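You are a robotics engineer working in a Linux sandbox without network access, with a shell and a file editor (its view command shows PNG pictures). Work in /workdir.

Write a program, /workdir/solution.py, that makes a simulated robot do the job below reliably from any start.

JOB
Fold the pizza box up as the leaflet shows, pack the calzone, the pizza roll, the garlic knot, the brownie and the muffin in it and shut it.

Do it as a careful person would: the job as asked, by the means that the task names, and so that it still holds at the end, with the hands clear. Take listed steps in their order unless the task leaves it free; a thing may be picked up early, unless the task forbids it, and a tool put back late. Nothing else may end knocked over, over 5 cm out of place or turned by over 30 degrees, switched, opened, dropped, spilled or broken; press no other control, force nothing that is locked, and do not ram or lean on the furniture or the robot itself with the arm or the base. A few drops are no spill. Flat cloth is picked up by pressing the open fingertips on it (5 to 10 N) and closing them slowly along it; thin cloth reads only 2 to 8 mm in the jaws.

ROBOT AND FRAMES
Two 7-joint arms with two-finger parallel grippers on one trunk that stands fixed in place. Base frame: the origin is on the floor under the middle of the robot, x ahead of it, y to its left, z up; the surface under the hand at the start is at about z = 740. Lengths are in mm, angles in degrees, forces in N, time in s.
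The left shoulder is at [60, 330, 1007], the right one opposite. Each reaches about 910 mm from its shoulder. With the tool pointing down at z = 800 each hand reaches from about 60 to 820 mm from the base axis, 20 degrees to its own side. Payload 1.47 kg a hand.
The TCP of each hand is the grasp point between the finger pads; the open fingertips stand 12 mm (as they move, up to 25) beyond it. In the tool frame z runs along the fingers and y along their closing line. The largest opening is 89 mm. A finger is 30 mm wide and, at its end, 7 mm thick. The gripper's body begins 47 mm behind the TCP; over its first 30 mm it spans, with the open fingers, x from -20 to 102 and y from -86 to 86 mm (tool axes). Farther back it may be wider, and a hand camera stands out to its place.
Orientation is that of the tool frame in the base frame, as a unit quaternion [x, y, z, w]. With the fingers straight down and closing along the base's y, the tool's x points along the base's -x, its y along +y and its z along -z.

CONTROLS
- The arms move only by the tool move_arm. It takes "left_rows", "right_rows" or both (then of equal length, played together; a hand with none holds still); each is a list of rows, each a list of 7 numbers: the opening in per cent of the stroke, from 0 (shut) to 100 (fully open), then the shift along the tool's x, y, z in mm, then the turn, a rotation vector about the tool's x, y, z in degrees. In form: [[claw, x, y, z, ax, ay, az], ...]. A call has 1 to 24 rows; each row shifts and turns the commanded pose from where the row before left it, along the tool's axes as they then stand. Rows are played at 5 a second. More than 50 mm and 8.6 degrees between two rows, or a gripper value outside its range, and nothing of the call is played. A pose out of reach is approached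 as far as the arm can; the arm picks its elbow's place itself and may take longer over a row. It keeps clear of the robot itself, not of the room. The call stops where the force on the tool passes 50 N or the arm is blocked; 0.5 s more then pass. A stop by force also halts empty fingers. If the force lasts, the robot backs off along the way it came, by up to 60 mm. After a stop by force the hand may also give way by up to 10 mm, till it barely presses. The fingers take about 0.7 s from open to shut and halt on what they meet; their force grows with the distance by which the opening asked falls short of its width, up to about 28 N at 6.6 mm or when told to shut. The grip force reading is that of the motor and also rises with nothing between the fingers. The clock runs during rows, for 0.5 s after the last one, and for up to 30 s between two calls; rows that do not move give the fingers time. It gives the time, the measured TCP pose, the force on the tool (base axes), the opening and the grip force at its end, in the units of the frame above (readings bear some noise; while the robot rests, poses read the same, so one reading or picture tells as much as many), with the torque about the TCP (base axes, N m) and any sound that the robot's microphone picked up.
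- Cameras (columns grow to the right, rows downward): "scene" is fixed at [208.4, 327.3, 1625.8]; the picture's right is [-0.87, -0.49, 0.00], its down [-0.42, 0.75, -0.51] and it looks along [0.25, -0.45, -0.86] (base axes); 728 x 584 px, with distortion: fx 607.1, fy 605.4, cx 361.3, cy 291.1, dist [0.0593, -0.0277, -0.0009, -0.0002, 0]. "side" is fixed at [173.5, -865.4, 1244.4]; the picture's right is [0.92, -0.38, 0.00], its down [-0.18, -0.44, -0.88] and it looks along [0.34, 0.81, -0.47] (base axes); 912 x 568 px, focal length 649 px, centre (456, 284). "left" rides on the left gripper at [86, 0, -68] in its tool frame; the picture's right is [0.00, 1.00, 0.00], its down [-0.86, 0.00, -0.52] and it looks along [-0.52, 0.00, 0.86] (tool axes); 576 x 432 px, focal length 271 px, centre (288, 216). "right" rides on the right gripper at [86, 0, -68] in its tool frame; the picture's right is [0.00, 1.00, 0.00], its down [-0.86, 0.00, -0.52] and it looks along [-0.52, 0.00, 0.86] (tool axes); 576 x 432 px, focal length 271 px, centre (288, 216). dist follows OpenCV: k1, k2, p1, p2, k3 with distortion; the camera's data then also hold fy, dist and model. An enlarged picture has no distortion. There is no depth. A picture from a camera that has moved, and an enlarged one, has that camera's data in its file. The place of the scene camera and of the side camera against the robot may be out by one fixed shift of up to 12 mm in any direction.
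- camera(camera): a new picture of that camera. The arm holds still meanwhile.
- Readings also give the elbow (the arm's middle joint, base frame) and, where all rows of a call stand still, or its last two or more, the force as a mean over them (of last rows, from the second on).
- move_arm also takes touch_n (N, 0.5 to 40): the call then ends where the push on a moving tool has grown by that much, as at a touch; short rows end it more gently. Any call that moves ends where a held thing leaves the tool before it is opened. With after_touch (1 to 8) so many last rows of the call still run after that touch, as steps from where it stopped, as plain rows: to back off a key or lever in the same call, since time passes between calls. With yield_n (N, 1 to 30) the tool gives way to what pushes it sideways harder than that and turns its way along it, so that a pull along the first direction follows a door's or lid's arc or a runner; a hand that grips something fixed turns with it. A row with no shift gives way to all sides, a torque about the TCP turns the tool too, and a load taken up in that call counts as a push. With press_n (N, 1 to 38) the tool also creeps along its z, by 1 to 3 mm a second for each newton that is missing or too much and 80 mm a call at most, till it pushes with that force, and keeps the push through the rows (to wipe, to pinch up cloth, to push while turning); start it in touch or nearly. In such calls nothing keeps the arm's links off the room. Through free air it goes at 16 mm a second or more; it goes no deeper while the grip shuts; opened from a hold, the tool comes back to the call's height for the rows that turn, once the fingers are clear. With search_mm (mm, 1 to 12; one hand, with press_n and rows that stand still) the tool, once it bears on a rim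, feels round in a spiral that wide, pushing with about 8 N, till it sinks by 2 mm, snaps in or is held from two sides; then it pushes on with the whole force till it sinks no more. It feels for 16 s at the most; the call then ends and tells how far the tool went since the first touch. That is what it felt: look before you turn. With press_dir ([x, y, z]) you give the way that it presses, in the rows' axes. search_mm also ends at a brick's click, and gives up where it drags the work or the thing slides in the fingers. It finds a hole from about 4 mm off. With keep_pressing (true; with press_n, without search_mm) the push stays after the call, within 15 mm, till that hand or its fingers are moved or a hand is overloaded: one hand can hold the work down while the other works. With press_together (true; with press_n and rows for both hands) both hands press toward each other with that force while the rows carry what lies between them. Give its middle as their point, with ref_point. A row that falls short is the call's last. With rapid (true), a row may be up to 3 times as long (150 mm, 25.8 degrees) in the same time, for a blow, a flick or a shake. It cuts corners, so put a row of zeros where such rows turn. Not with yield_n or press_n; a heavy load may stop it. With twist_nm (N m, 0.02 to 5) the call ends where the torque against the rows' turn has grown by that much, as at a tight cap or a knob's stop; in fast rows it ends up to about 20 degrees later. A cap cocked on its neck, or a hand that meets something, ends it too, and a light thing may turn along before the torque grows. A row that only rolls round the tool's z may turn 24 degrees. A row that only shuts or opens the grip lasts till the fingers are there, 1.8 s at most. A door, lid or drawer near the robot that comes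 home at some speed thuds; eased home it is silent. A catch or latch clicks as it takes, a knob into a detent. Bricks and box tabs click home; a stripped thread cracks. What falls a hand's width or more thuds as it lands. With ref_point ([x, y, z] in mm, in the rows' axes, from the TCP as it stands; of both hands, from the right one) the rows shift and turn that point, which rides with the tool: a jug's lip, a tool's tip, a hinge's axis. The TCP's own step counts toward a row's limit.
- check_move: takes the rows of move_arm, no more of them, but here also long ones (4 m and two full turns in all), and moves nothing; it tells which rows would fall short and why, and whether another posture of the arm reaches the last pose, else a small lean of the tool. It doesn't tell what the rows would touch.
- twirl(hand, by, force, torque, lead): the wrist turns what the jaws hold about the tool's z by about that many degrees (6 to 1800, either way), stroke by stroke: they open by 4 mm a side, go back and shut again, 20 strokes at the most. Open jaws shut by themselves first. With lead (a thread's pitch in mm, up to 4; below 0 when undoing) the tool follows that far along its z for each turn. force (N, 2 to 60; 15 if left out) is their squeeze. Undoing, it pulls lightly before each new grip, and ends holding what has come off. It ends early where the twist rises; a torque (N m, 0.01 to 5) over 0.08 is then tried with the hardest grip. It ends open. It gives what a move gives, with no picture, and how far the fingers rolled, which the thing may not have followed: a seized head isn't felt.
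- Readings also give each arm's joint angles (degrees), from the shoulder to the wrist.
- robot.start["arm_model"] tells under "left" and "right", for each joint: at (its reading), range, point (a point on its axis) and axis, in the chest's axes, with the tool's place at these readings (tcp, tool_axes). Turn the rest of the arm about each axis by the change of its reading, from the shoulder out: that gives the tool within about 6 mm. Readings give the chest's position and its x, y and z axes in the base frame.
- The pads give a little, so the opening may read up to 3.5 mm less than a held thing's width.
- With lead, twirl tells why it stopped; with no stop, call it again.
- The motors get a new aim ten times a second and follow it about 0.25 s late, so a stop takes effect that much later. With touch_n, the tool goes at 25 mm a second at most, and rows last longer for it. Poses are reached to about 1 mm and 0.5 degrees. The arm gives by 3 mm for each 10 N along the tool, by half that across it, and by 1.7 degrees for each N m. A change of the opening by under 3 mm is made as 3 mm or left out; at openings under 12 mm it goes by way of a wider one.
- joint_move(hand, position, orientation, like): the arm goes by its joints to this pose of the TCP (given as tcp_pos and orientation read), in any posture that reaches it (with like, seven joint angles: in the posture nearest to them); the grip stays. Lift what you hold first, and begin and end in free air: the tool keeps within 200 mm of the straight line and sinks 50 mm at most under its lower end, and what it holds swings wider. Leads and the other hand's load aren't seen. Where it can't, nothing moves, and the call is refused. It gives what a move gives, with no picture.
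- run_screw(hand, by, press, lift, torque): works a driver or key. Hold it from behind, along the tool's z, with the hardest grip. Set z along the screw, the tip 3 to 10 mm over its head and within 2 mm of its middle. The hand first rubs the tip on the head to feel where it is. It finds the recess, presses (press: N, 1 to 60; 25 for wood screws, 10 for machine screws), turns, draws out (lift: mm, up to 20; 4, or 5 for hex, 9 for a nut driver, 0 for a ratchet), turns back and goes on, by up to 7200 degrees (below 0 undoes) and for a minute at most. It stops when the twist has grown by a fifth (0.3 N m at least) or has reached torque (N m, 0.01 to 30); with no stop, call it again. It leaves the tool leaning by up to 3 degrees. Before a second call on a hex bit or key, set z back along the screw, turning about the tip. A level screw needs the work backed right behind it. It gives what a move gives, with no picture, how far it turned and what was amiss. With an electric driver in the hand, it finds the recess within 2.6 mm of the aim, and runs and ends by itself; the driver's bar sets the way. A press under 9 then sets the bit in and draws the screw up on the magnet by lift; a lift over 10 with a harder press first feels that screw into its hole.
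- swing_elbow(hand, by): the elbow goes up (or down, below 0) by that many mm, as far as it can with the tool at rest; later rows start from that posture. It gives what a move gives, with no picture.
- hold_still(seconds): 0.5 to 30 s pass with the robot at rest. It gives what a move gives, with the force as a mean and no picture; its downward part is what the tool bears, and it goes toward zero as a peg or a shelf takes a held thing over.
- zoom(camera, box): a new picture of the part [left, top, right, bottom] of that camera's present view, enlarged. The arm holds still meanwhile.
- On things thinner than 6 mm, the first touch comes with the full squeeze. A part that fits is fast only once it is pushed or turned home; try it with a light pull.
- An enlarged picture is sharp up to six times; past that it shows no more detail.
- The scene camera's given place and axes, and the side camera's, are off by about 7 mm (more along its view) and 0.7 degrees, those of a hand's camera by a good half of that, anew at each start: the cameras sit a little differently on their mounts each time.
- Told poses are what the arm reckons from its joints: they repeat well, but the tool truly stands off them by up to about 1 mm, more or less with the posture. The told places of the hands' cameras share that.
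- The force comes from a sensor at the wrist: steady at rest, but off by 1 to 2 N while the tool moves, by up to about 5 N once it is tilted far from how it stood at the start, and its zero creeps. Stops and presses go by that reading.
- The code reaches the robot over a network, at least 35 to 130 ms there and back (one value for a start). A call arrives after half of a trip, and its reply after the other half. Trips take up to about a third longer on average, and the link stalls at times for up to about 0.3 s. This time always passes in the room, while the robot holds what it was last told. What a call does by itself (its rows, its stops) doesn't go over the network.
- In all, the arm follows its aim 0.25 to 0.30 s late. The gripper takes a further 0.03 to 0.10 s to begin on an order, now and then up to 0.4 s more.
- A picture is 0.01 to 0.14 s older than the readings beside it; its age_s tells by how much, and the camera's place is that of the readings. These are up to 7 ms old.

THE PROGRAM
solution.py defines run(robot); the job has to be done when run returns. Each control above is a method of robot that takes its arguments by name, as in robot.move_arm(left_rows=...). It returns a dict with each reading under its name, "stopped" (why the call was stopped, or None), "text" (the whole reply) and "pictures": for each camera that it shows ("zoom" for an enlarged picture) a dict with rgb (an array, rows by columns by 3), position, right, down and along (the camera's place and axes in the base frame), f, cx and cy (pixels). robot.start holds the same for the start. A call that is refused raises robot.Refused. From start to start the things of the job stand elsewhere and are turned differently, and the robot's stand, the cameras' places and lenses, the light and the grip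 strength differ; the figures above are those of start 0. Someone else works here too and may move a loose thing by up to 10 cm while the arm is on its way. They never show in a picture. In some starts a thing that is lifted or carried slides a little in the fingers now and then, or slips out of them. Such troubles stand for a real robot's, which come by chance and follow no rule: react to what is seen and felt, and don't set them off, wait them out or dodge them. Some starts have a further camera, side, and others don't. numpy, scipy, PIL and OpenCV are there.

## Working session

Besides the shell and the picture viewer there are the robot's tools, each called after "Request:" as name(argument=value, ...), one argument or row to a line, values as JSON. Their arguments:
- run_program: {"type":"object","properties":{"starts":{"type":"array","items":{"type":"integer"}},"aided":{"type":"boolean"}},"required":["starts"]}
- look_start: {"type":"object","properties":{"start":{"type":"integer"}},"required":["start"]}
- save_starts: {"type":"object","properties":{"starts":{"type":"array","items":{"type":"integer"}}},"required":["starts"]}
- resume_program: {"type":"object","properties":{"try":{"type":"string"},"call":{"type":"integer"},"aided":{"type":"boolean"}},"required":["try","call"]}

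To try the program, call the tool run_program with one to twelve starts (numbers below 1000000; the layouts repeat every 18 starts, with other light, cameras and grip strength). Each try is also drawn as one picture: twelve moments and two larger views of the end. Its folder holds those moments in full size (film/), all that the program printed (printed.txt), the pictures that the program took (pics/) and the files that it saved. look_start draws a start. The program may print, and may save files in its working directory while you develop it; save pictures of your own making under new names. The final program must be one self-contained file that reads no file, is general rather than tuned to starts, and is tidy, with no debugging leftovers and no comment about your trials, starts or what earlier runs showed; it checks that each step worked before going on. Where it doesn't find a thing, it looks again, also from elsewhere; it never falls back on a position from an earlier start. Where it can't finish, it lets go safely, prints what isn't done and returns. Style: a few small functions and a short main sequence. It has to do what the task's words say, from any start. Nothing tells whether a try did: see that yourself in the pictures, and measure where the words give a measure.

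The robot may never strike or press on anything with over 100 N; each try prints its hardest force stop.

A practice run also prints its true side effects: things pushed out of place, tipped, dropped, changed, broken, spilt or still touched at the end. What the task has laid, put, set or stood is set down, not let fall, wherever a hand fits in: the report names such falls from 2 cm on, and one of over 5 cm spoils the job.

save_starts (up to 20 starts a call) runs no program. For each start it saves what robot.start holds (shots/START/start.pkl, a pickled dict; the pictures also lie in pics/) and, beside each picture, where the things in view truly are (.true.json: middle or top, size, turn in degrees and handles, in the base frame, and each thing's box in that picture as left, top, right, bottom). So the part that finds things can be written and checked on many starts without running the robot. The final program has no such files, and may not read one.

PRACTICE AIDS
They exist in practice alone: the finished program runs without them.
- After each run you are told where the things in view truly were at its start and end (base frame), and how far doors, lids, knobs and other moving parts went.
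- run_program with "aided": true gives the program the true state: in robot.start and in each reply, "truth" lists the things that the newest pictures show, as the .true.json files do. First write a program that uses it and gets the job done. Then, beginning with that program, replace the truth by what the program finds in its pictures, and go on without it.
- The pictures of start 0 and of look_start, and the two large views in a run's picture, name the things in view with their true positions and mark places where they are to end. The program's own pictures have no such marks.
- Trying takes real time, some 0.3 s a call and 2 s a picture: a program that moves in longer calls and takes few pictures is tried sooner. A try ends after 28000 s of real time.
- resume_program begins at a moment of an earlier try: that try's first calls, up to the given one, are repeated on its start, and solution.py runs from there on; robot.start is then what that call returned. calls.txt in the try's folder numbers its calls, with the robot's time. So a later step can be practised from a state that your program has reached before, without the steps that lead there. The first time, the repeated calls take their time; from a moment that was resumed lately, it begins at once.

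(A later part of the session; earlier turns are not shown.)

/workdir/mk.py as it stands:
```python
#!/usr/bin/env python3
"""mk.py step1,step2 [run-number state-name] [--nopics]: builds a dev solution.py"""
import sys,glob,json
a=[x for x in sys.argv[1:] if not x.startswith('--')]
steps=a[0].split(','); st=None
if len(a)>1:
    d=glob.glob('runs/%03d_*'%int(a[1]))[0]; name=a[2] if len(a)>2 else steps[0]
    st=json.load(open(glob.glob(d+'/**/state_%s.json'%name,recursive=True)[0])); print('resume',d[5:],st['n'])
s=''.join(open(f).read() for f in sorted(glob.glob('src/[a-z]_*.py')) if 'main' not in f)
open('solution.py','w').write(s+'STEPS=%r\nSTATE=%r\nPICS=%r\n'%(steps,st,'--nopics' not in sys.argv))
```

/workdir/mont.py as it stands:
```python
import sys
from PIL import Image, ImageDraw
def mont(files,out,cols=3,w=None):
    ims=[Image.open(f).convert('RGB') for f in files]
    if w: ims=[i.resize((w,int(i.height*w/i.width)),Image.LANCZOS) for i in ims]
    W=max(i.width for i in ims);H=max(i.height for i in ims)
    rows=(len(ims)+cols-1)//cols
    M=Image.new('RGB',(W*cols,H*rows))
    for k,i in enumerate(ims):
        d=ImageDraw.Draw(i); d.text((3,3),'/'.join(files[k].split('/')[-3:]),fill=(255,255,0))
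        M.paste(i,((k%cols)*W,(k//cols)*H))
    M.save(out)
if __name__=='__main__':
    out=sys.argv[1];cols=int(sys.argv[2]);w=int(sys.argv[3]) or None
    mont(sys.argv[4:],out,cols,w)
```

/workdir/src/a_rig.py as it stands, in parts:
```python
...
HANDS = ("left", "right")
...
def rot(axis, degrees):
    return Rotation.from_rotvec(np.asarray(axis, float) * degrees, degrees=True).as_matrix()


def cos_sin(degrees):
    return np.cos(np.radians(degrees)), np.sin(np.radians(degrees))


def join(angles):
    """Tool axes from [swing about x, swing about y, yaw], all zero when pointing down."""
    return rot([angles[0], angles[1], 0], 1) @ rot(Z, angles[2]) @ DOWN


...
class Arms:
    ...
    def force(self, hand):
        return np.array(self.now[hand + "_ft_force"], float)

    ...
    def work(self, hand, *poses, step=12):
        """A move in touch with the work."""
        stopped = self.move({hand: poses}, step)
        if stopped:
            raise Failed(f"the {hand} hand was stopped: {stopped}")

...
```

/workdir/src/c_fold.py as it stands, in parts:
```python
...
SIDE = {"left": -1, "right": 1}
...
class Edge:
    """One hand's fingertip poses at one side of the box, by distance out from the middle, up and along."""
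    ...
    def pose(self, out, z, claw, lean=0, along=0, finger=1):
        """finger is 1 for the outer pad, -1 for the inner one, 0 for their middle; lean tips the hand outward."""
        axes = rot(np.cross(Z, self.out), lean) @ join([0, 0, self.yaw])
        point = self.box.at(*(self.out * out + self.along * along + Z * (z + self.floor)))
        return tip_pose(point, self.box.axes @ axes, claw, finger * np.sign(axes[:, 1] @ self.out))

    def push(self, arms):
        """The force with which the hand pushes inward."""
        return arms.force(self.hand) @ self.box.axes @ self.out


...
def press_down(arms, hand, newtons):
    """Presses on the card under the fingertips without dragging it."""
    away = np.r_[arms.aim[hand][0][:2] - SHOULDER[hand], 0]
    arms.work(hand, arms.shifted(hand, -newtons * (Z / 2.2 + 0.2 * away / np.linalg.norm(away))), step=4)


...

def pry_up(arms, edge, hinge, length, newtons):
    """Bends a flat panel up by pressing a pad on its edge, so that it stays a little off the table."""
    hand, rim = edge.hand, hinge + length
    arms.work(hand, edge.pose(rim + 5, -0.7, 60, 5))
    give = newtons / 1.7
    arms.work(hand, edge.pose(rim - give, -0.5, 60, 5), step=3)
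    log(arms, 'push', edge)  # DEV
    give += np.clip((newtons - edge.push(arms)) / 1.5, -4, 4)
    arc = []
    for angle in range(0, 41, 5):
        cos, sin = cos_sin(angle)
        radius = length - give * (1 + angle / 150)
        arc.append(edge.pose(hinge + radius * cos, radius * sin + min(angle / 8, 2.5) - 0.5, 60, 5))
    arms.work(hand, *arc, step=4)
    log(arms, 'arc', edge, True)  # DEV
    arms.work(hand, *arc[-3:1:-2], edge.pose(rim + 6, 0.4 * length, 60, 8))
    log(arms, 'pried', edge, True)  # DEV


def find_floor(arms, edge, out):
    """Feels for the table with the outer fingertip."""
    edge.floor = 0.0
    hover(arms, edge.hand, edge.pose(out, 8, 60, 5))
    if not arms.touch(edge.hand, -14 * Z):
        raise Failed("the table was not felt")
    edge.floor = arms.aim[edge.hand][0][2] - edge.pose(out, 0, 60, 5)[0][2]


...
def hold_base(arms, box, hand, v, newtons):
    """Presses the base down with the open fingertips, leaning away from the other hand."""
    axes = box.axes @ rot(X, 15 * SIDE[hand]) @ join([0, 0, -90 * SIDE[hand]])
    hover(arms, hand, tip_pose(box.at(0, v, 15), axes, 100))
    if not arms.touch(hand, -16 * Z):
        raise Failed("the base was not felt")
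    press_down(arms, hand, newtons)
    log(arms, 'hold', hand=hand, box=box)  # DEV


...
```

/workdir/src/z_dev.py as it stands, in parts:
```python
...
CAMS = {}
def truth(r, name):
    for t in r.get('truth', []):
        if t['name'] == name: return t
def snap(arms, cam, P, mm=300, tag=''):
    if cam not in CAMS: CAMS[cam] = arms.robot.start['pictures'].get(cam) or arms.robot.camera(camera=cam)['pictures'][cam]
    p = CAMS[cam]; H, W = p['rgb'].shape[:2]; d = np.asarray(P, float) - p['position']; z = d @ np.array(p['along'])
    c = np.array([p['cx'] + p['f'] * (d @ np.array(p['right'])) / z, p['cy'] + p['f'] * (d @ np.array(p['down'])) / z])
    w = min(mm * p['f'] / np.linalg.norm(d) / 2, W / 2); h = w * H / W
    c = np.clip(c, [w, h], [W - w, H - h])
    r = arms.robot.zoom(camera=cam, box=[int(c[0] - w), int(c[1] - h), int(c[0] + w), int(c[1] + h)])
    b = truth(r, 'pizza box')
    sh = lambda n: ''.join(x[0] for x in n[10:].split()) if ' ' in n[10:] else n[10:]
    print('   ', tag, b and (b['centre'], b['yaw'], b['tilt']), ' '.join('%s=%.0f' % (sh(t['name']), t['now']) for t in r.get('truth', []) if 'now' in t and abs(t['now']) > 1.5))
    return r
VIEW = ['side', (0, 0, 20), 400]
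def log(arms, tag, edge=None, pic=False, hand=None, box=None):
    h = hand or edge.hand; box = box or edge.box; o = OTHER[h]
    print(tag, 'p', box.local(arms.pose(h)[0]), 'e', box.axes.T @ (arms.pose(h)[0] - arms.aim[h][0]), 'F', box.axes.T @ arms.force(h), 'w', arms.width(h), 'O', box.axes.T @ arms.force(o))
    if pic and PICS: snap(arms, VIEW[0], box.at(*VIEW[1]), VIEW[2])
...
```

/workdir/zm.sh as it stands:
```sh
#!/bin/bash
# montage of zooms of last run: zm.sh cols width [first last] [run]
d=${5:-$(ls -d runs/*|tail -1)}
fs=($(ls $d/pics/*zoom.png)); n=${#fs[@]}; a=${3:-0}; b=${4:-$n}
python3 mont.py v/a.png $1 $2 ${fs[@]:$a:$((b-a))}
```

Request:
run_program(
  starts=[16],
  aided=true,
)

```text
start 16: the program ran to its end; ended at 120 s after 84 calls; force stops 0; side effects: pizza box is still touched; picture: runs/021_start16/film.png
truly, at the start (base frame, mm): pizza box middle [397.0, -127.0, 741.0], turned 165.0 degrees; calzone middle [320.0, 193.0, 764.0], turned -93.0 degrees; pizza box inside top [397.0, -129.0, 743.0], turned 165.0 degrees; pizza roll middle [422.0, 191.0, 763.0], turned -93.0 degrees; garlic knot middle [524.0, 186.0, 763.0], turned -93.0 degrees; brownie middle [368.0, 122.0, 763.0], turned -93.0 degrees; muffin middle [470.0, 117.0, 766.0], turned -93.0 degrees; dishtowel middle [677.0, 156.0, 768.0], its own corners [[634.0, 176.0, 741.0], [664.0, 237.0, 766.0], [632.0, 220.0, 768.0], [717.0, 38.0, 754.0]], 16% lying open; pizza box right side middle [291.0, -98.0, 741.0], turned to 0.0 degrees (shut 90.0, open 0.0); pizza box back wall middle [367.0, -239.0, 741.0], turned to -0.0 degrees (shut 90.0, open 0.0); bread board middle [420.0, 155.0, 746.0], turned -93.0 degrees; pizza box right back ear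 middle [260.0, -209.0, 741.0], turned to 0.0 degrees (shut 90.0, open 0.0); pizza box left side middle [504.0, -157.0, 741.0], turned to 0.0 degrees (shut 90.0, open 0.0); pizza box front wall middle [428.0, -16.0, 741.0], turned to -0.0 degrees (shut 90.0, open 0.0); pizza box right front ear middle [322.0, 16.0, 741.0], turned to -0.0 degrees (shut 90.0, open 0.0); pizza box wall top middle [435.0, 8.0, 741.0], turned to 0.0 degrees (shut 90.0, open 0.0)
truly, at the end (base frame, mm): pizza box middle [429.0, -157.0, 741.0], turned 175.0 degrees; calzone middle [320.0, 193.0, 764.0], turned -93.0 degrees; pizza box inside top [429.0, -159.0, 743.0], turned 175.0 degrees; pizza roll middle [422.0, 191.0, 763.0], turned -93.0 degrees; garlic knot middle [524.0, 186.0, 763.0], turned -93.0 degrees; brownie middle [368.0, 122.0, 763.0], turned -93.0 degrees; muffin middle [470.0, 117.0, 766.0], turned -93.0 degrees; pizza box right front ear middle [371.0, -57.0, 767.0], turned to 80.6 degrees (shut 90.0, open 0.0); pizza box back wall middle [419.0, -273.0, 741.0], turned to 0.1 degrees (shut 90.0, open 0.0); pizza box left back ear middle [490.0, -257.0, 767.0], turned to 80.9 degrees (shut 90.0, open 0.0); pizza box right back ear middle [352.0, -245.0, 767.0], turned to 81.8 degrees (shut 90.0, open 0.0); pizza box left side middle [522.0, -165.0, 763.0], turned to 78.6 degrees (shut 90.0, open 0.0); pizza box right side middle [336.0, -150.0, 763.0], turned to 80.4 degrees (shut 90.0, open 0.0); pizza box front wall middle [438.0, -42.0, 742.0], turned to 0.1 degrees (shut 90.0, open 0.0); pizza box wall top middle [440.0, -17.0, 742.0], turned to -0.0 degrees (shut 90.0, open 0.0); pizza box inner wall middle [442.0, 7.0, 742.0], turned to -0.0 degrees (shut 90.0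, open 0.0)
truly, parts that move: pizza box right side turns from 90 (shut) to 0 (open) degrees: 0 at the start, 0 to 139.2 on the way, 80.4 at the end; pizza box back wall turns from 90 (shut) to 0 (open) degrees: -0 at the start, -0.1 to 0.1 on the way, 0.1 at the end; pizza box right back ear turns from 90 (shut) to 0 (open) degrees: 0 at the start, -7 to 158.2 on the way, 81.8 at the end; pizza box left side turns from 90 (shut) to 0 (open) degrees: 0 at the start, 0 to 135.6 on the way, 78.6 at the end; pizza box front wall turns from 90 (shut) to 0 (open) degrees: -0 at the start, -0 to 0.1 on the way, 0.1 at the end; pizza box right front ear turns from 90 (shut) to 0 (open) degrees: -0 at the start, -6.8 to 157 on the way, 80.6 at the end; pizza box wall top turns from 90 (shut) to 0 (open) degrees: 0 at the start, 0 to 0 on the way, -0 at the end; pizza box inner wall turns from 90 (shut) to 0 (open) degrees: 0 at the start, 0 to 0 on the way, -0 at the end
    ([393.0, -128.0, 741.0], 164.0, 0) ls=135
grip p [88.8 -0.  32.4] e [-0.2 -0.   0.3] F [0.1 0.2 0.1] w 3.2 O [-3.1 -0.3 10.9]
     ([396.0, -129.0, 741.0], 165.0, 0) ls=90
== raise_near_wall call 25 t 37.9
push p [-105.4   -1.2   25.1] e [-8.8 -1.2  0.7] F [-13.2   1.7   4. ] w 54.3 O [7.9 0.2 7.1]
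arc p [-96.1  -1.1  41.4] e [-10.   -1.1  -3.7] F [-12.6   0.5  -1.2] w 56.0 O [11.2 -0.3  7. ]
     ([434.0, -159.0, 742.0], 175.0, 0) rs=22 ls=89
pried p [-112.2   -0.2   42.9] e [ 0.5 -0.2  0.3] F [0.1 0.1 0.5] w 53.6 O [ 3.8 -1.1  8.8]
     ([430.0, -158.0, 741.0], 175.0, 0) rs=7 ls=88
grip p [88.3  1.  31.3] e [-0.7  1.  -0.1] F [-0.2 -0.2  0.1] w 2.9 O [0.2 0.2 0.6]
     ([429.0, -157.0, 742.0], 175.0, 0) ls=90 rs=7
over p [-52.3  -1.5  48.5] e [-4.3 -1.5  2. ] F [-8.5  1.8  6.7] w 32.5 O [ 7.  -0.9 -1.6]
     ([433.0, -159.0, 742.0], 175.0, 0) ls=90 rs=137 rbe=-2 rfe=-2
== fold_back_ears call 46 t 67.9
hold p [ 0.5 58.6 18.8] e [ 0.2 -0.4  3.2] F [ 0.7 -0.5  4.2] w 89.1 O [-0.1  0.2  0.2]
ear p [ 84.1 -71.2  35.7] e [ 0.4 -0.2 -0.3] F [ 0.6 -1.4  0.2] w 20.3 O [-0.8  0.3  6.6]
     ([428.0, -157.0, 741.0], 175.0, 0) lbe=157 ls=85 rs=81
eared p [  84.9 -116.9   90.5] e [0.5 0.1 0.5] F [ 0.2 -0.3  0.3] w 48.8 O [-0.7  0.3  6.5]
     ([428.0, -157.0, 741.0], 175.0, 0) lbe=81 rs=81 ls=79
ear p [-83.5 -71.4  35.6] e [ 0.3 -0.4 -0.4] F [-0.4 -0.7 -0.6] w 19.6 O [-0.4  0.2  6.5]
     ([429.0, -157.0, 742.0], 175.0, 0) rbe=158 rs=84 ls=79
eared p [ -84.5 -117.6   90.1] e [-0.1 -0.6  0.1] F [0.2 0.2 0.3] w 48.8 O [-0.7  0.6  7.1]
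     ([429.0, -157.0, 741.0], 175.0, 0) rbe=82 rs=80 ls=79
== fold_front_ears call 65 t 94.5
SHORT left [-2.1  0.5 -0.4] 6.73428027306946e-15 [28.0, 6.3, 5.6, 129.1, 20.2, 39.0, -76.6]
hold p [  0.6 -48.1  18.2] e [2.3 1.3 6.3] F [-0.5 -0.  16.1] w 89.1 O [-0.2  0.1  0.4]
ear p [83.5 70.5 36.6] e [-0.3 -0.5  0.6] F [-0.3 -0.2  0.7] w 19.2 O [-1.1  1.2 17.1]
     ([429.0, -157.0, 741.0], 175.0, 0) lfe=158 ls=85 lbe=81 rbe=82 rs=80
eared p [ 84.  117.7  89.6] e [-0.4  0.7 -0.4] F [0.3 0.  0.4] w 49.2 O [-0.9  1.2 17. ]
     ([429.0, -157.0, 741.0], 175.0, 0) lfe=85 lbe=81 rbe=82 ls=79 rs=80
ear p [-84.4  71.   36. ] e [-0.7  0.  -0. ] F [-0.7  0.7  0.3] w 19.9 O [-1.1  1.1 17. ]
     ([429.0, -157.0, 741.0], 175.0, 0) rfe=157 rs=85 rbe=82 lbe=81 ls=79
eared p [-84.7 117.3  90. ] e [-0.3  0.3  0. ] F [ 0.2 -0.3  0.4] w 49.2 O [-0.9  1.  16.8]
     ([429.0, -157.0, 741.0], 175.0, 0) rfe=81 lbe=81 rbe=82 ls=79 rs=80
== end call 84 t 120.4
```

```bash
cd /workdir
python3 - <<'EOF'
s=open('src/c_fold.py').read()
s=s.replace('rot(X, 15 * SIDE[hand]) @ join([0, 0, -90 * SIDE[hand]])','rot(X, 15 * SIDE[hand]) @ join([0, 0, 90 if hand == "left" else -270])')
s+='''

def raise_front_wall(arms, box):
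    VIEW[1:] = (0, 100, 30), 260  # DEV
    edge = Edge(box, "left", Y, 180)
    find_floor(arms, edge, 191)
    pry_up(arms, edge, 94, 89, 9)
    way = [(190, 2.5), (178, 4), (173, 20), (157, 42), (135, 58), (100, 64)]
    arms.work("left", *[edge.pose(*p, 60, 12) for p in way])
    log(arms, 'up', edge, True)  # DEV


def roll_front(arms, box):
    VIEW[1:] = (0, 100, 30), 260  # DEV
    edge = Edge(box, "left", Y, 180)
    for p in [(90, 68), (80, 68), (70, 64), (62, 56), (58, 46)]:
        arms.work("left", edge.pose(*p, 14, 12))
        log(arms, 'roll', edge, True)  # DEV
'''
open('src/c_fold.py','w').write(s)
EOF
./mk.py fold_front_ears,raise_front_wall,roll_front 21
```

```text
resume 021_start16 65
```

Request:
resume_program(
  try="021_start16",
  call=65,
  aided=true,
)

```text
start 16: the program ran to its end; ended at 150 s after 42 calls; force stops 0; side effects: pizza box is still touched; picture: runs/022_start16/film.png
truly, at the start (base frame, mm): pizza box middle [397.0, -127.0, 741.0], turned 165.0 degrees; calzone middle [320.0, 193.0, 764.0], turned -93.0 degrees; pizza box inside top [397.0, -129.0, 743.0], turned 165.0 degrees; pizza roll middle [422.0, 191.0, 763.0], turned -93.0 degrees; garlic knot middle [524.0, 186.0, 763.0], turned -93.0 degrees; brownie middle [368.0, 122.0, 763.0], turned -93.0 degrees; muffin middle [470.0, 117.0, 766.0], turned -93.0 degrees; dishtowel middle [677.0, 156.0, 768.0], its own corners [[634.0, 176.0, 741.0], [664.0, 237.0, 766.0], [632.0, 220.0, 768.0], [717.0, 38.0, 754.0]], 16% lying open; pizza box right side middle [291.0, -98.0, 741.0], turned to 0.0 degrees (shut 90.0, open 0.0); pizza box back wall middle [367.0, -239.0, 741.0], turned to -0.0 degrees (shut 90.0, open 0.0); bread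 board middle [420.0, 155.0, 746.0], turned -93.0 degrees; pizza box right back ear middle [260.0, -209.0, 741.0], turned to 0.0 degrees (shut 90.0, open 0.0); pizza box left side middle [504.0, -157.0, 741.0], turned to 0.0 degrees (shut 90.0, open 0.0); pizza box front wall middle [428.0, -16.0, 741.0], turned to -0.0 degrees (shut 90.0, open 0.0); pizza box right front ear middle [322.0, 16.0, 741.0], turned to -0.0 degrees (shut 90.0, open 0.0); pizza box wall top middle [435.0, 8.0, 741.0], turned to 0.0 degrees (shut 90.0, open 0.0)
truly, at the end (base frame, mm): pizza box middle [428.0, -166.0, 741.0], turned 175.0 degrees; calzone middle [320.0, 193.0, 764.0], turned -93.0 degrees; pizza box inside top [428.0, -168.0, 743.0], turned 175.0 degrees; pizza roll middle [422.0, 191.0, 763.0], turned -93.0 degrees; garlic knot middle [524.0, 186.0, 763.0], turned -93.0 degrees; brownie middle [368.0, 122.0, 763.0], turned -93.0 degrees; muffin middle [470.0, 117.0, 766.0], turned -93.0 degrees; pizza box back wall middle [418.0, -281.0, 741.0], turned to 0.0 degrees (shut 90.0, open 0.0); pizza box right front ear middle [370.0, -68.0, 767.0], turned to 86.0 degrees (shut 90.0, open 0.0); pizza box left front ear middle [503.0, -77.0, 768.0], turned to 81.3 degrees (shut 90.0, open 0.0); pizza box right back ear middle [351.0, -254.0, 767.0], turned to 81.7 degrees (shut 90.0, open 0.0); pizza box left back ear middle [489.0, -266.0, 767.0], turned to 80.8 degrees (shut 90.0, open 0.0); pizza box front wall middle [437.0, -51.0, 741.0], turned to -0.0 degrees (shut 90.0, open 0.0); pizza box right side middle [336.0, -158.0, 763.0], turned to 80.6 degrees (shut 90.0, open 0.0); pizza box left side middle [521.0, -174.0, 763.0], turned to 78.2 degrees (shut 90.0, open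 0.0); pizza box wall top middle [439.0, -26.0, 742.0], turned to 0.2 degrees (shut 90.0, open 0.0)
truly, parts that move: pizza box right side turns from 90 (shut) to 0 (open) degrees: 0 at the start, 0 to 139.2 on the way, 80.6 at the end; pizza box back wall turns from 90 (shut) to 0 (open) degrees: -0 at the start, -0.1 to 0.1 on the way, 0 at the end; pizza box right back ear turns from 90 (shut) to 0 (open) degrees: 0 at the start, -7 to 158.2 on the way, 81.7 at the end; pizza box left side turns from 90 (shut) to 0 (open) degrees: 0 at the start, 0 to 135.6 on the way, 78.2 at the end; pizza box front wall turns from 90 (shut) to 0 (open) degrees: -0 at the start, -0 to 0.1 on the way, -0 at the end; pizza box right front ear turns from 90 (shut) to 0 (open) degrees: -0 at the start, -6.8 to 158.6 on the way, 86 at the end; pizza box wall top turns from 90 (shut) to 0 (open) degrees: 0 at the start, 0 to 0.2 on the way, 0.2 at the end; pizza box inner wall turns from 90 (shut) to 0 (open) degrees: 0 at the start, 0 to 0.5 on the way, 0.5 at the end
== fold_front_ears call 65 t 94.5
hold p [ -0.1 -48.7  18.1] e [2.7 1.  6. ] F [-1.4 -1.2 15.4] w 89.1 O [-0.1 -0.   0.7]
ear p [83.4 71.  35.9] e [-0.3  0.  -0.1] F [ 0.7  0.7 -0.5] w 19.9 O [-1.9 -1.4 16. ]
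     ([429.0, -157.0, 741.0], 175.0, 0) lfe=156 ls=86 lbe=81 rbe=82 rs=80
eared p [ 84.1 117.3  90.9] e [-0.3  0.3  0.9] F [0.1 0.1 0.5] w 49.2 O [-1.7 -1.2 15.4]
     ([429.0, -157.0, 741.0], 175.0, 0) lfe=81 rbe=82 lbe=81 rs=80 ls=78
ear p [-83.1  71.5  35.9] e [ 0.7  0.5 -0.1] F [-0.3 -0.2  0.9] w 17.7 O [-1.6 -0.8 15.1]
     ([429.0, -157.0, 741.0], 175.0, 0) rfe=159 rs=87 rbe=82 lbe=81 ls=78
eared p [-84.7 116.5  90.5] e [-0.3 -0.5  0.5] F [ 0.6 -0.1  0.6] w 49.2 O [-1.6 -1.  15.2]
     ([429.0, -157.0, 741.0], 175.0, 0) rfe=86 rbe=82 lbe=81 rs=81 ls=78
== raise_front_wall call 85 t 126.4
push p [ -0.2 154.9  25.1] e [-0.2  1.8  0.3] F [0.1 4.2 2.8] w 53.2 O [-0.4 -1.6  3.5]
arc p [ -0.3 129.1  77.5] e [-0.3 -0.3 -0.1] F [-0.1  0.1  0.3] w 52.4 O [-0.  -0.8  3. ]
     ([428.0, -166.0, 741.0], 175.0, 0) rbe=82 lbe=81 lfe=81 rfe=86 rs=81
pried p [ -0.2 165.4  61.9] e [-0.2 -0.3 -0.3] F [0.2 0.  0.6] w 52.4 O [-0.5 -0.8  3.3]
     ([428.0, -166.0, 741.0], 175.0, 0) rbe=82 lbe=81 rs=81 ls=78 lfe=81
up p [ 0.1 77.7 91.4] e [ 0.1 -0.8 -0.7] F [-0.1  0.1  0.8] w 52.4 O [-0.5 -0.2  3.1]
     ([428.0, -166.0, 741.0], 175.0, 0) rbe=82 lbe=81 lfe=81 rfe=86 rs=81 ls=78
== roll_front call 96 t 144.6
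roll p [ 0.3 88.9 93.6] e [ 0.3 -0.3 -0.2] F [-0.2 -0.2  0.5] w 12.3 O [-0.4 -0.4  3.1]
     ([428.0, -166.0, 741.0], 175.0, 0) rbe=82 lbe=81 lfe=81 rfe=86 rs=81 ls=78
roll p [-0.2 78.5 93.8] e [-0.2 -0.7 -0. ] F [-0.1  0.2  0.8] w 12.3 O [-0.4 -0.1  3. ]
     ([428.0, -166.0, 741.0], 175.0, 0) rbe=82 lbe=81 rfe=86 lfe=81 rs=81 ls=78
roll p [ 0.4 68.9 89.2] e [ 0.4 -0.2 -0.6] F [-0.2 -0.   1. ] w 12.3 O [-0.1 -0.3  2.8]
     ([428.0, -166.0, 741.0], 175.0, 0) rbe=82 lbe=81 lfe=81 rfe=86 rs=81 ls=78
roll p [-0.2 61.  81. ] e [-0.2 -0.1 -0.8] F [0.  0.  0.6] w 12.3 O [-0.5 -0.1  3. ]
     ([428.0, -166.0, 741.0], 175.0, 0) rbe=82 lbe=81 rfe=86 lfe=81 rs=81 ls=78
roll p [ 0.1 56.4 71.5] e [ 0.1 -0.7 -0.3] F [0.3 0.4 1. ] w 12.3 O [-0.6 -0.4  3.3]
     ([428.0, -166.0, 741.0], 175.0, 0) rfe=86 lfe=81 rbe=82 lbe=81 rs=81 ls=78
== end call 107 t 149.7
```

```bash
cd /workdir && ./zm.sh 3 1500 4 13
```

```text
(no output)
```

View /workdir/v/a.png

```text
read_image /workdir/v/a.png failed: ret.returncode=1, ret.stderr=b'convert: the picture is 4500x2802 pixels; each side may be at most 4096\n'
```

```bash
cd /workdir && python3 - <<'EOF'
s=open('src/c_fold.py').read()
s=s.replace("""    find_floor(arms, edge, 191)
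""","""    find_floor(arms, edge, 191)
    press_down(arms, "right", 13)
""")
open('src/c_fold.py','w').write(s)
EOF
./mk.py raise_front_wall,roll_front 22
```

```text
resume 022_start16 85
```

Request:
resume_program(
  try="022_start16",
  call=85,
  aided=true,
)

```text
start 16: the program ran to its end; ended at 151 s after 24 calls; force stops 0; side effects: pizza box is still touched; picture: runs/023_start16/film.png
truly, at the start (base frame, mm): pizza box middle [397.0, -127.0, 741.0], turned 165.0 degrees; calzone middle [320.0, 193.0, 764.0], turned -93.0 degrees; pizza box inside top [397.0, -129.0, 743.0], turned 165.0 degrees; pizza roll middle [422.0, 191.0, 763.0], turned -93.0 degrees; garlic knot middle [524.0, 186.0, 763.0], turned -93.0 degrees; brownie middle [368.0, 122.0, 763.0], turned -93.0 degrees; muffin middle [470.0, 117.0, 766.0], turned -93.0 degrees; dishtowel middle [677.0, 156.0, 768.0], its own corners [[634.0, 176.0, 741.0], [664.0, 237.0, 766.0], [632.0, 220.0, 768.0], [717.0, 38.0, 754.0]], 16% lying open; pizza box right side middle [291.0, -98.0, 741.0], turned to 0.0 degrees (shut 90.0, open 0.0); pizza box back wall middle [367.0, -239.0, 741.0], turned to -0.0 degrees (shut 90.0, open 0.0); bread board middle [420.0, 155.0, 746.0], turned -93.0 degrees; pizza box right back ear middle [260.0, -209.0, 741.0], turned to 0.0 degrees (shut 90.0, open 0.0); pizza box left side middle [504.0, -157.0, 741.0], turned to 0.0 degrees (shut 90.0, open 0.0); pizza box front wall middle [428.0, -16.0, 741.0], turned to -0.0 degrees (shut 90.0, open 0.0); pizza box right front ear middle [322.0, 16.0, 741.0], turned to -0.0 degrees (shut 90.0, open 0.0); pizza box wall top middle [435.0, 8.0, 741.0], turned to 0.0 degrees (shut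 90.0, open 0.0)
truly, at the end (base frame, mm): pizza box middle [430.0, -158.0, 741.0], turned 175.0 degrees; calzone middle [320.0, 193.0, 764.0], turned -93.0 degrees; pizza box inside top [429.0, -160.0, 743.0], turned 175.0 degrees; pizza roll middle [422.0, 191.0, 763.0], turned -93.0 degrees; garlic knot middle [524.0, 186.0, 763.0], turned -93.0 degrees; brownie middle [368.0, 122.0, 763.0], turned -93.0 degrees; muffin middle [470.0, 117.0, 766.0], turned -93.0 degrees; pizza box back wall middle [420.0, -273.0, 741.0], turned to 0.2 degrees (shut 90.0, open 0.0); pizza box right back ear middle [353.0, -246.0, 766.0], turned to 81.7 degrees (shut 90.0, open 0.0); pizza box left back ear middle [491.0, -258.0, 767.0], turned to 80.8 degrees (shut 90.0, open 0.0); pizza box right front ear middle [372.0, -60.0, 767.0], turned to 86.0 degrees (shut 90.0, open 0.0); pizza box left front ear middle [504.0, -69.0, 768.0], turned to 81.3 degrees (shut 90.0, open 0.0); pizza box front wall middle [439.0, -43.0, 742.0], turned to 0.3 degrees (shut 90.0, open 0.0); pizza box right side middle [337.0, -150.0, 763.0], turned to 80.6 degrees (shut 90.0, open 0.0); pizza box left side middle [523.0, -166.0, 763.0], turned to 78.2 degrees (shut 90.0, open 0.0); pizza box wall top middle [441.0, -18.0, 742.0], turned to -0.4 degrees (shut 90.0, open 0.0)
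truly, parts that move: pizza box right side turns from 90 (shut) to 0 (open) degrees: 0 at the start, 0 to 87 on the way, 80.6 at the end; pizza box back wall turns from 90 (shut) to 0 (open) degrees: -0 at the start, -0 to 0.2 on the way, 0.2 at the end; pizza box right back ear turns from 90 (shut) to 0 (open) degrees: 0 at the start, 0 to 81.8 on the way, 81.7 at the end; pizza box left side turns from 90 (shut) to 0 (open) degrees: 0 at the start, 0 to 85.8 on the way, 78.2 at the end; pizza box front wall turns from 90 (shut) to 0 (open) degrees: -0 at the start, -0 to 0.5 on the way, 0.3 at the end; pizza box right front ear turns from 90 (shut) to 0 (open) degrees: -0 at the start, -0 to 86.1 on the way, 86 at the end; pizza box wall top turns from 90 (shut) to 0 (open) degrees: 0 at the start, -0.4 to 0 on the way, -0.4 at the end; pizza box inner wall turns from 90 (shut) to 0 (open) degrees: -0 at the start, -0.3 to 0.1 on the way, -0.3 at the end
== raise_front_wall call 85 t 126.5
push p [  0.9 158.2  24.7] e [ 0.9  5.1 -0.3] F [-0.6  9.1  3.7] w 54.0 O [-1.7 -2.3 16.7]
arc p [  0.  132.6  80.8] e [0.  0.1 0.4] F [0.2 0.  0.7] w 52.4 O [-2.  -2.4 17.1]
     ([429.0, -158.0, 741.0], 175.0, 0) rbe=82 lbe=81 lfe=81 rfe=86 rs=81
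pried p [ -0.4 165.8  61.4] e [-0.4  0.1 -1. ] F [ 0.1 -0.2  0.9] w 52.4 O [-2.2 -2.3 16.9]
     ([430.0, -158.0, 741.0], 175.0, 0) rbe=82 lbe=81 lfe=81 rs=81 rfe=86
up p [-0.1 79.2 91.8] e [-0.1  0.7 -0.5] F [-0.1 -0.   0.4] w 52.4 O [-1.8 -2.  16.6]
     ([430.0, -158.0, 741.0], 175.0, 0) rbe=82 lbe=81 rfe=86 lfe=81 rs=81 ls=78
== roll_front call 98 t 145.5
roll p [-0.3 89.3 93.6] e [-0.3  0.2 -0.2] F [-0.   0.1  0.8] w 12.3 O [-2.  -2.2 17. ]
     ([430.0, -158.0, 741.0], 175.0, 0) rbe=82 lbe=81 lfe=81 rfe=86 rs=81 ls=78
roll p [-0.1 79.8 93. ] e [-0.1  0.7 -0.8] F [-0.1 -0.1  1.2] w 12.3 O [-1.9 -2.1 16.7]
     ([430.0, -158.0, 741.0], 175.0, 0) rbe=82 lbe=81 rfe=86 lfe=81 rs=81 ls=78
roll p [ 0.2 69.5 89.2] e [ 0.2  0.3 -0.6] F [0.1 0.2 0.5] w 12.3 O [-2.  -1.9 17.1]
     ([430.0, -158.0, 741.0], 175.0, 0) rbe=82 lbe=81 lfe=81 rfe=86 rs=81 ls=78
roll p [ 0.7 61.5 81.4] e [ 0.7  0.4 -0.4] F [0.1 0.1 0.6] w 12.3 O [-2.1 -1.9 16.8]
     ([430.0, -158.0, 741.0], 175.0, 0) rbe=82 lbe=81 lfe=81 rfe=86 rs=81 ls=78
roll p [-0.1 57.2 71.7] e [-0.1  0.1 -0.1] F [0.1 0.  0.7] w 12.3 O [-2. -2. 17.]
     ([430.0, -158.0, 741.0], 175.0, 0) rbe=82 lbe=81 rfe=86 lfe=81 rs=81 ls=78
== end call 109 t 150.9
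```

```bash
cd /workdir && ./zm.sh 3 500 0 9
```

```text
(no output)
```

View /workdir/v/a.png

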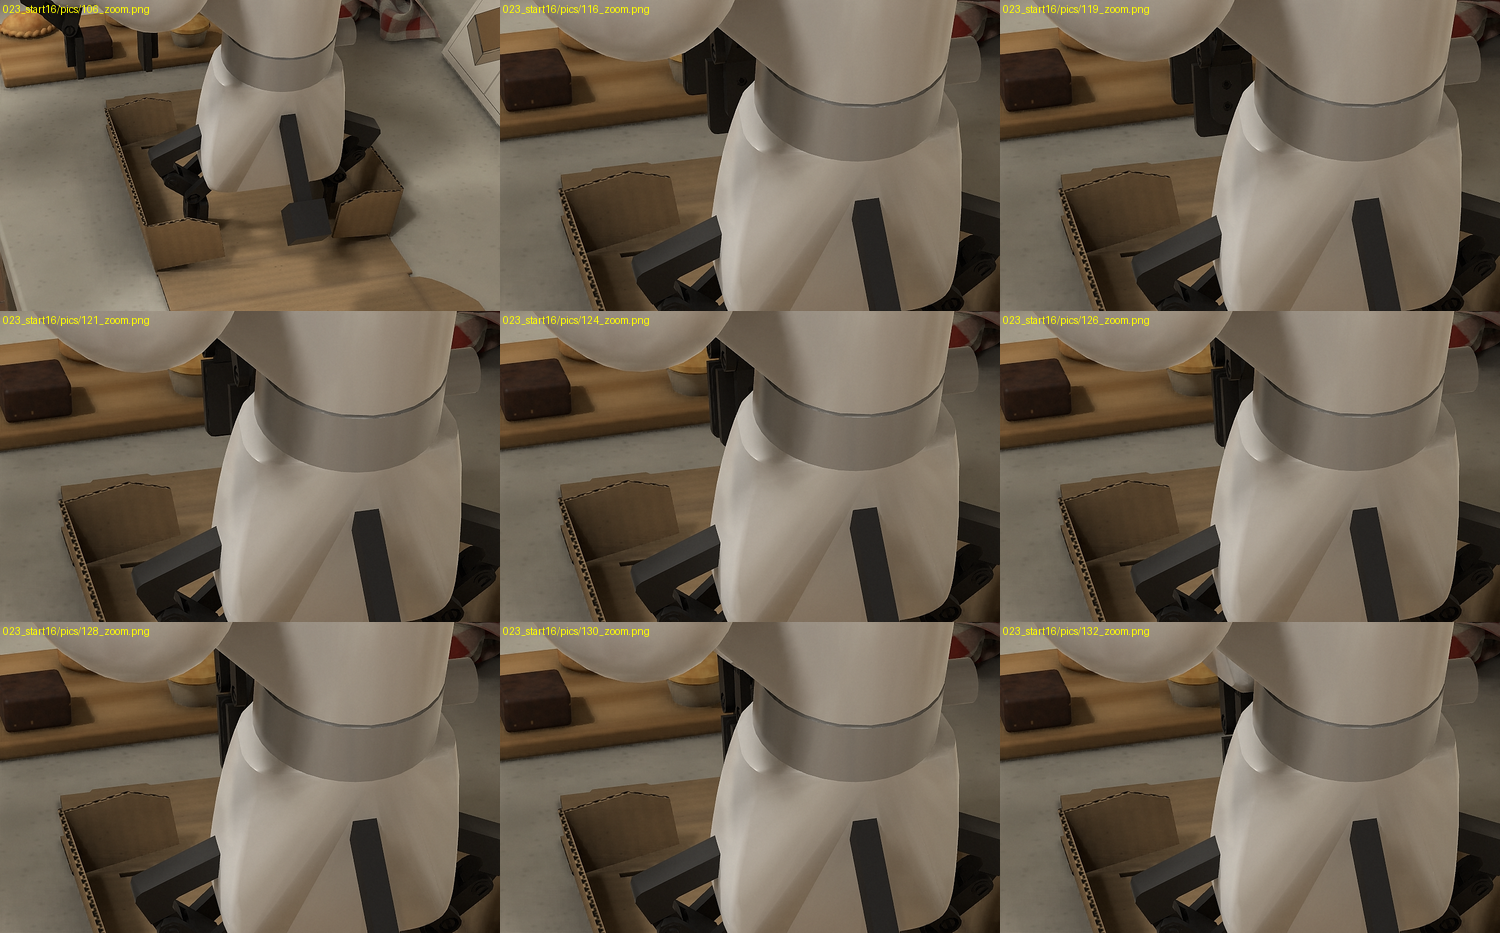

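```bash
cd /workdir && cat > src/y_exp.py <<'EOF'


def exp(arms, box):
    edge = Edge(box, "left", Y, 180)
    find_floor(arms, edge, 191); print(edge.floor)
    press_down(arms, "right", 13)
    arms.work('left', edge.pose(188, -0.7, 60, 5)); log(arms, 'down', edge)
    arms.work('left', edge.pose(177, -0.5, 60, 5), step=3); log(arms, 'push', edge)
    for z in (0.5, 1.5, 2.5, 3.5, 5, 7, 10, 14):
        arms.work('left', edge.pose(177, z, 60, 5)); log(arms, 'z%s' % z, edge)
        if z in (0.5, 2.5, 5, 10, 14):
            r = arms.robot.zoom(camera='left', box=[120, 240, 330, 398]); print({t['name']: t['now'] for t in r['truth'] if 'now' in t and abs(t['now']) < 30})
EOF
./mk.py exp 22 raise_front_wall
```

```text
resume 022_start16 85
```

Request:
resume_program(
  try="022_start16",
  call=85,
  aided=true,
)

```text
start 16: the program ran to its end; ended at 142 s after 19 calls; force stops 0; side effects: pizza box is still touched; pizza box inner is still touched; picture: runs/024_start16/film.png
truly, at the start (base frame, mm): pizza box middle [397.0, -127.0, 741.0], turned 165.0 degrees; calzone middle [320.0, 193.0, 764.0], turned -93.0 degrees; pizza box inside top [397.0, -129.0, 743.0], turned 165.0 degrees; pizza roll middle [422.0, 191.0, 763.0], turned -93.0 degrees; garlic knot middle [524.0, 186.0, 763.0], turned -93.0 degrees; brownie middle [368.0, 122.0, 763.0], turned -93.0 degrees; muffin middle [470.0, 117.0, 766.0], turned -93.0 degrees; dishtowel middle [677.0, 156.0, 768.0], its own corners [[634.0, 176.0, 741.0], [664.0, 237.0, 766.0], [632.0, 220.0, 768.0], [717.0, 38.0, 754.0]], 16% lying open; pizza box right side middle [291.0, -98.0, 741.0], turned to 0.0 degrees (shut 90.0, open 0.0); pizza box back wall middle [367.0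, -239.0, 741.0], turned to -0.0 degrees (shut 90.0, open 0.0); bread board middle [420.0, 155.0, 746.0], turned -93.0 degrees; pizza box right back ear middle [260.0, -209.0, 741.0], turned to 0.0 degrees (shut 90.0, open 0.0); pizza box left side middle [504.0, -157.0, 741.0], turned to 0.0 degrees (shut 90.0, open 0.0); pizza box front wall middle [428.0, -16.0, 741.0], turned to -0.0 degrees (shut 90.0, open 0.0); pizza box right front ear middle [322.0, 16.0, 741.0], turned to -0.0 degrees (shut 90.0, open 0.0); pizza box wall top middle [435.0, 8.0, 741.0], turned to 0.0 degrees (shut 90.0, open 0.0)
truly, at the end (base frame, mm): pizza box middle [429.0, -159.0, 741.0], turned 175.0 degrees; calzone middle [320.0, 193.0, 764.0], turned -93.0 degrees; pizza box inside top [429.0, -160.0, 743.0], turned 175.0 degrees; pizza roll middle [422.0, 191.0, 763.0], turned -93.0 degrees; garlic knot middle [524.0, 186.0, 763.0], turned -93.0 degrees; brownie middle [368.0, 122.0, 763.0], turned -93.0 degrees; muffin middle [470.0, 117.0, 766.0], turned -93.0 degrees; pizza box inner wall middle [443.0, 5.0, 750.0], turned to 3.4 degrees (shut 90.0, open 0.0); pizza box wall top middle [441.0, -19.0, 746.0], turned to 3.9 degrees (shut 90.0, open 0.0); pizza box front wall middle [439.0, -43.0, 743.0], turned to 4.7 degrees (shut 90.0, open 0.0); pizza box back wall middle [420.0, -274.0, 741.0], turned to 0.1 degrees (shut 90.0, open 0.0); pizza box right back ear middle [353.0, -247.0, 766.0], turned to 81.8 degrees (shut 90.0, open 0.0); pizza box left back ear middle [491.0, -259.0, 767.0], turned to 80.8 degrees (shut 90.0, open 0.0); pizza box left front ear middle [504.0, -70.0, 768.0], turned to 81.3 degrees (shut 90.0, open 0.0); pizza box right front ear middle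 [372.0, -61.0, 767.0], turned to 86.1 degrees (shut 90.0, open 0.0); pizza box right side middle [337.0, -151.0, 763.0], turned to 80.6 degrees (shut 90.0, open 0.0)
truly, parts that move: pizza box right side turns from 90 (shut) to 0 (open) degrees: 0 at the start, 0 to 80.7 on the way, 80.6 at the end; pizza box back wall turns from 90 (shut) to 0 (open) degrees: -0 at the start, -0 to 0.1 on the way, 0.1 at the end; pizza box right back ear turns from 90 (shut) to 0 (open) degrees: 0 at the start, 0 to 81.8 on the way, 81.8 at the end; pizza box left side turns from 90 (shut) to 0 (open) degrees: 0 at the start, 0 to 78.2 on the way, 78.2 at the end; pizza box front wall turns from 90 (shut) to 0 (open) degrees: -0 at the start, -0 to 4.7 on the way, 4.7 at the end; pizza box right front ear turns from 90 (shut) to 0 (open) degrees: -0 at the start, -0 to 86.1 on the way, 86.1 at the end; pizza box wall top turns from 90 (shut) to 0 (open) degrees: 0 at the start, 0 to 3.9 on the way, 3.9 at the end; pizza box left back ear turns from 90 (shut) to 0 (open) degrees: 80.9 at the start, 80.8 to 80.9 on the way, 80.8 at the end
== exp call 85 t 126.5
1.2641217972756067
down p [  0.4 163.4  25.4] e [ 0.4 -0.   0.7] F [-0.1  0.9  2.9] w 52.4 O [-0.8  1.4 15.6]
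push p [  0.7 158.3  24.6] e [ 0.7  5.9 -0.3] F [0.3 9.3 3.5] w 54.0 O [-1.8 -2.  16.8]
z0.5 p [  0.7 158.1  24.6] e [ 0.7  5.7 -1.3] F [0.5 9.7 2.1] w 54.0 O [-1.6 -2.  17. ]
{'pizza box inner wall': 0.1, 'pizza box wall top': 0.0, 'pizza box front wall': -0.0, 'pizza box back wall': 0.1}
z1.5 p [  0.7 158.   24.7] e [ 0.7  5.6 -2.2] F [1.1 9.3 0.5] w 54.0 O [-1.8 -2.5 17.1]
z2.5 p [  0.4 157.9  26.5] e [ 0.4  5.5 -1.4] F [1.6 8.  0.8] w 53.6 O [-1.8 -2.8 17.3]
{'pizza box inner wall': 0.1, 'pizza box wall top': 0.3, 'pizza box front wall': 0.9, 'pizza box back wall': 0.1}
z3.5 p [  0.4 157.6  26.7] e [ 0.4  5.2 -2.2] F [0.9 8.8 0.8] w 54.0 O [-1.8 -3.  17.3]
z5 p [  0.3 157.6  28.4] e [ 0.3  5.2 -2. ] F [0.9 7.4 0.9] w 53.6 O [-1.6 -3.1 17.3]
{'pizza box inner wall': 0.7, 'pizza box wall top': 0.9, 'pizza box front wall': 1.5, 'pizza box back wall': 0.1}
z7 p [  0.3 157.6  29.9] e [ 0.3  5.2 -2.5] F [0.8 7.3 0.9] w 53.6 O [-1.8 -3.2 17.4]
z10 p [  0.3 157.1  33.5] e [ 0.3  4.7 -1.9] F [1.3 7.2 1.1] w 53.6 O [-1.7 -3.3 17.3]
{'pizza box inner wall': 2.3, 'pizza box wall top': 2.6, 'pizza box front wall': 3.2, 'pizza box back wall': 0.1}
z14 p [  0.2 156.5  37.6] e [ 0.2  4.1 -1.8] F [1.2 6.5 1. ] w 53.6 O [-1.7 -3.3 17.3]
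{'pizza box inner wall': 3.4, 'pizza box wall top': 3.9, 'pizza box front wall': 4.7, 'pizza box back wall': 0.1}
== end call 104 t 141.8
```

```bash
cd /workdir && ./zm.sh 3 500 1 9
```

```text
(no output)
```

View /workdir/v/a.png

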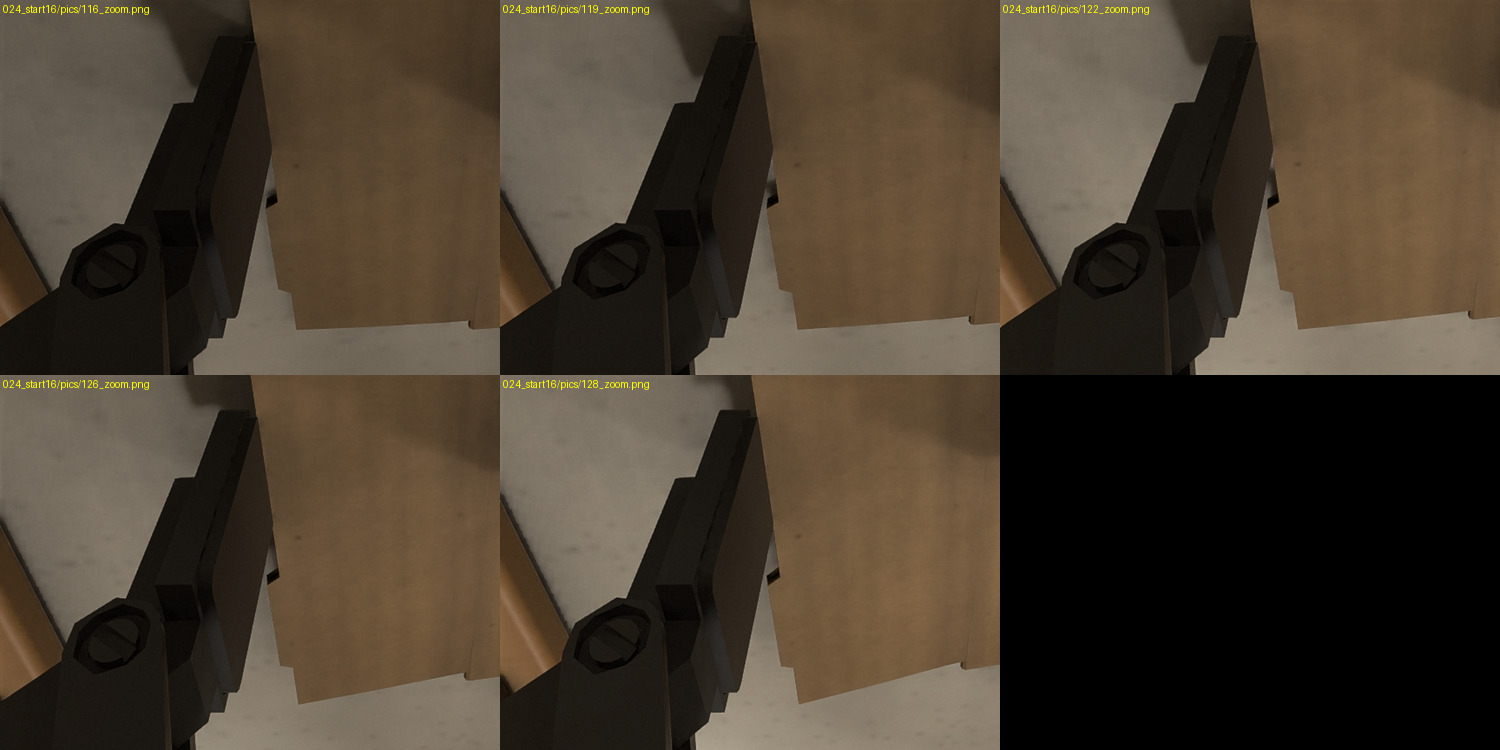

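```bash
cd /workdir
python3 - <<'EOF'
s=open('src/c_fold.py').read()
a=s.index('def pry_up(');b=s.index('def find_floor(')
s=s[:a]+'''def pry_up(arms, edge, hinge, length, newtons):
    """Bends a flat panel up by pressing a pad on its edge, so that it stays a little off the table."""
    hand, rim = edge.hand, hinge + length

    def on_arc(angle, radius):
        cos, sin = cos_sin(angle)
        return edge.pose(hinge + radius * cos, radius * sin + min(angle / 8, 2.5) - 0.5, 60, 5)

    radius, angle = length - newtons / 1.7, 0
    arms.work(hand, edge.pose(rim + 5, -0.7, 60, 5))
    arms.work(hand, on_arc(0, radius), step=3)
    for goal, step in ((8, 1), (16, 2), (24, 2), (32, 2), (42, 2)):
        pushed = edge.push(arms)
        log(arms, 'arc%d r%.1f' % (angle, radius), edge, angle in (16, 32))  # DEV
        if angle and pushed < 2:
            break
        cos, sin = cos_sin(angle)
        axial = pushed * cos + arms.force(hand)[2] * sin
        radius -= np.clip((newtons - axial) / 1.7, -3, 3) + angle / 40
        arms.work(hand, on_arc(angle, radius), on_arc(goal, radius), step=step)
        angle = goal
    log(arms, 'arc', edge, True)  # DEV
    arms.work(hand, on_arc(angle, length + 8), edge.pose(rim + 6, 0.4 * length, 60, 8))
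    log(arms, 'pried', edge, True)  # DEV


'''+s[b:]
s=s.replace('pry_up(arms, edge, 94, 89, 9)','pry_up(arms, edge, 94, 89, 8)').replace("VIEW[1:] = (0, 100, 30), 260","VIEW[0] = 'left'")
open('src/c_fold.py','w').write(s)
s=open('src/z_dev.py').read()
s=s.replace("""    if cam not in CAMS: CAMS""","""    if cam in HANDS: r = arms.robot.zoom(camera=cam, box=[96, 144, 480, 432]); return tell(r, tag)
    if cam not in CAMS: CAMS""").replace("""    b = truth(r, 'pizza box')
    sh =""","""    return tell(r, tag)
def tell(r, tag):
    b = truth(r, 'pizza box')
    sh =""")
open('src/z_dev.py','w').write(s)
EOF
rm src/y_exp.py; ./mk.py raise_front_wall,roll_front 22
```

```text
resume 022_start16 85
```

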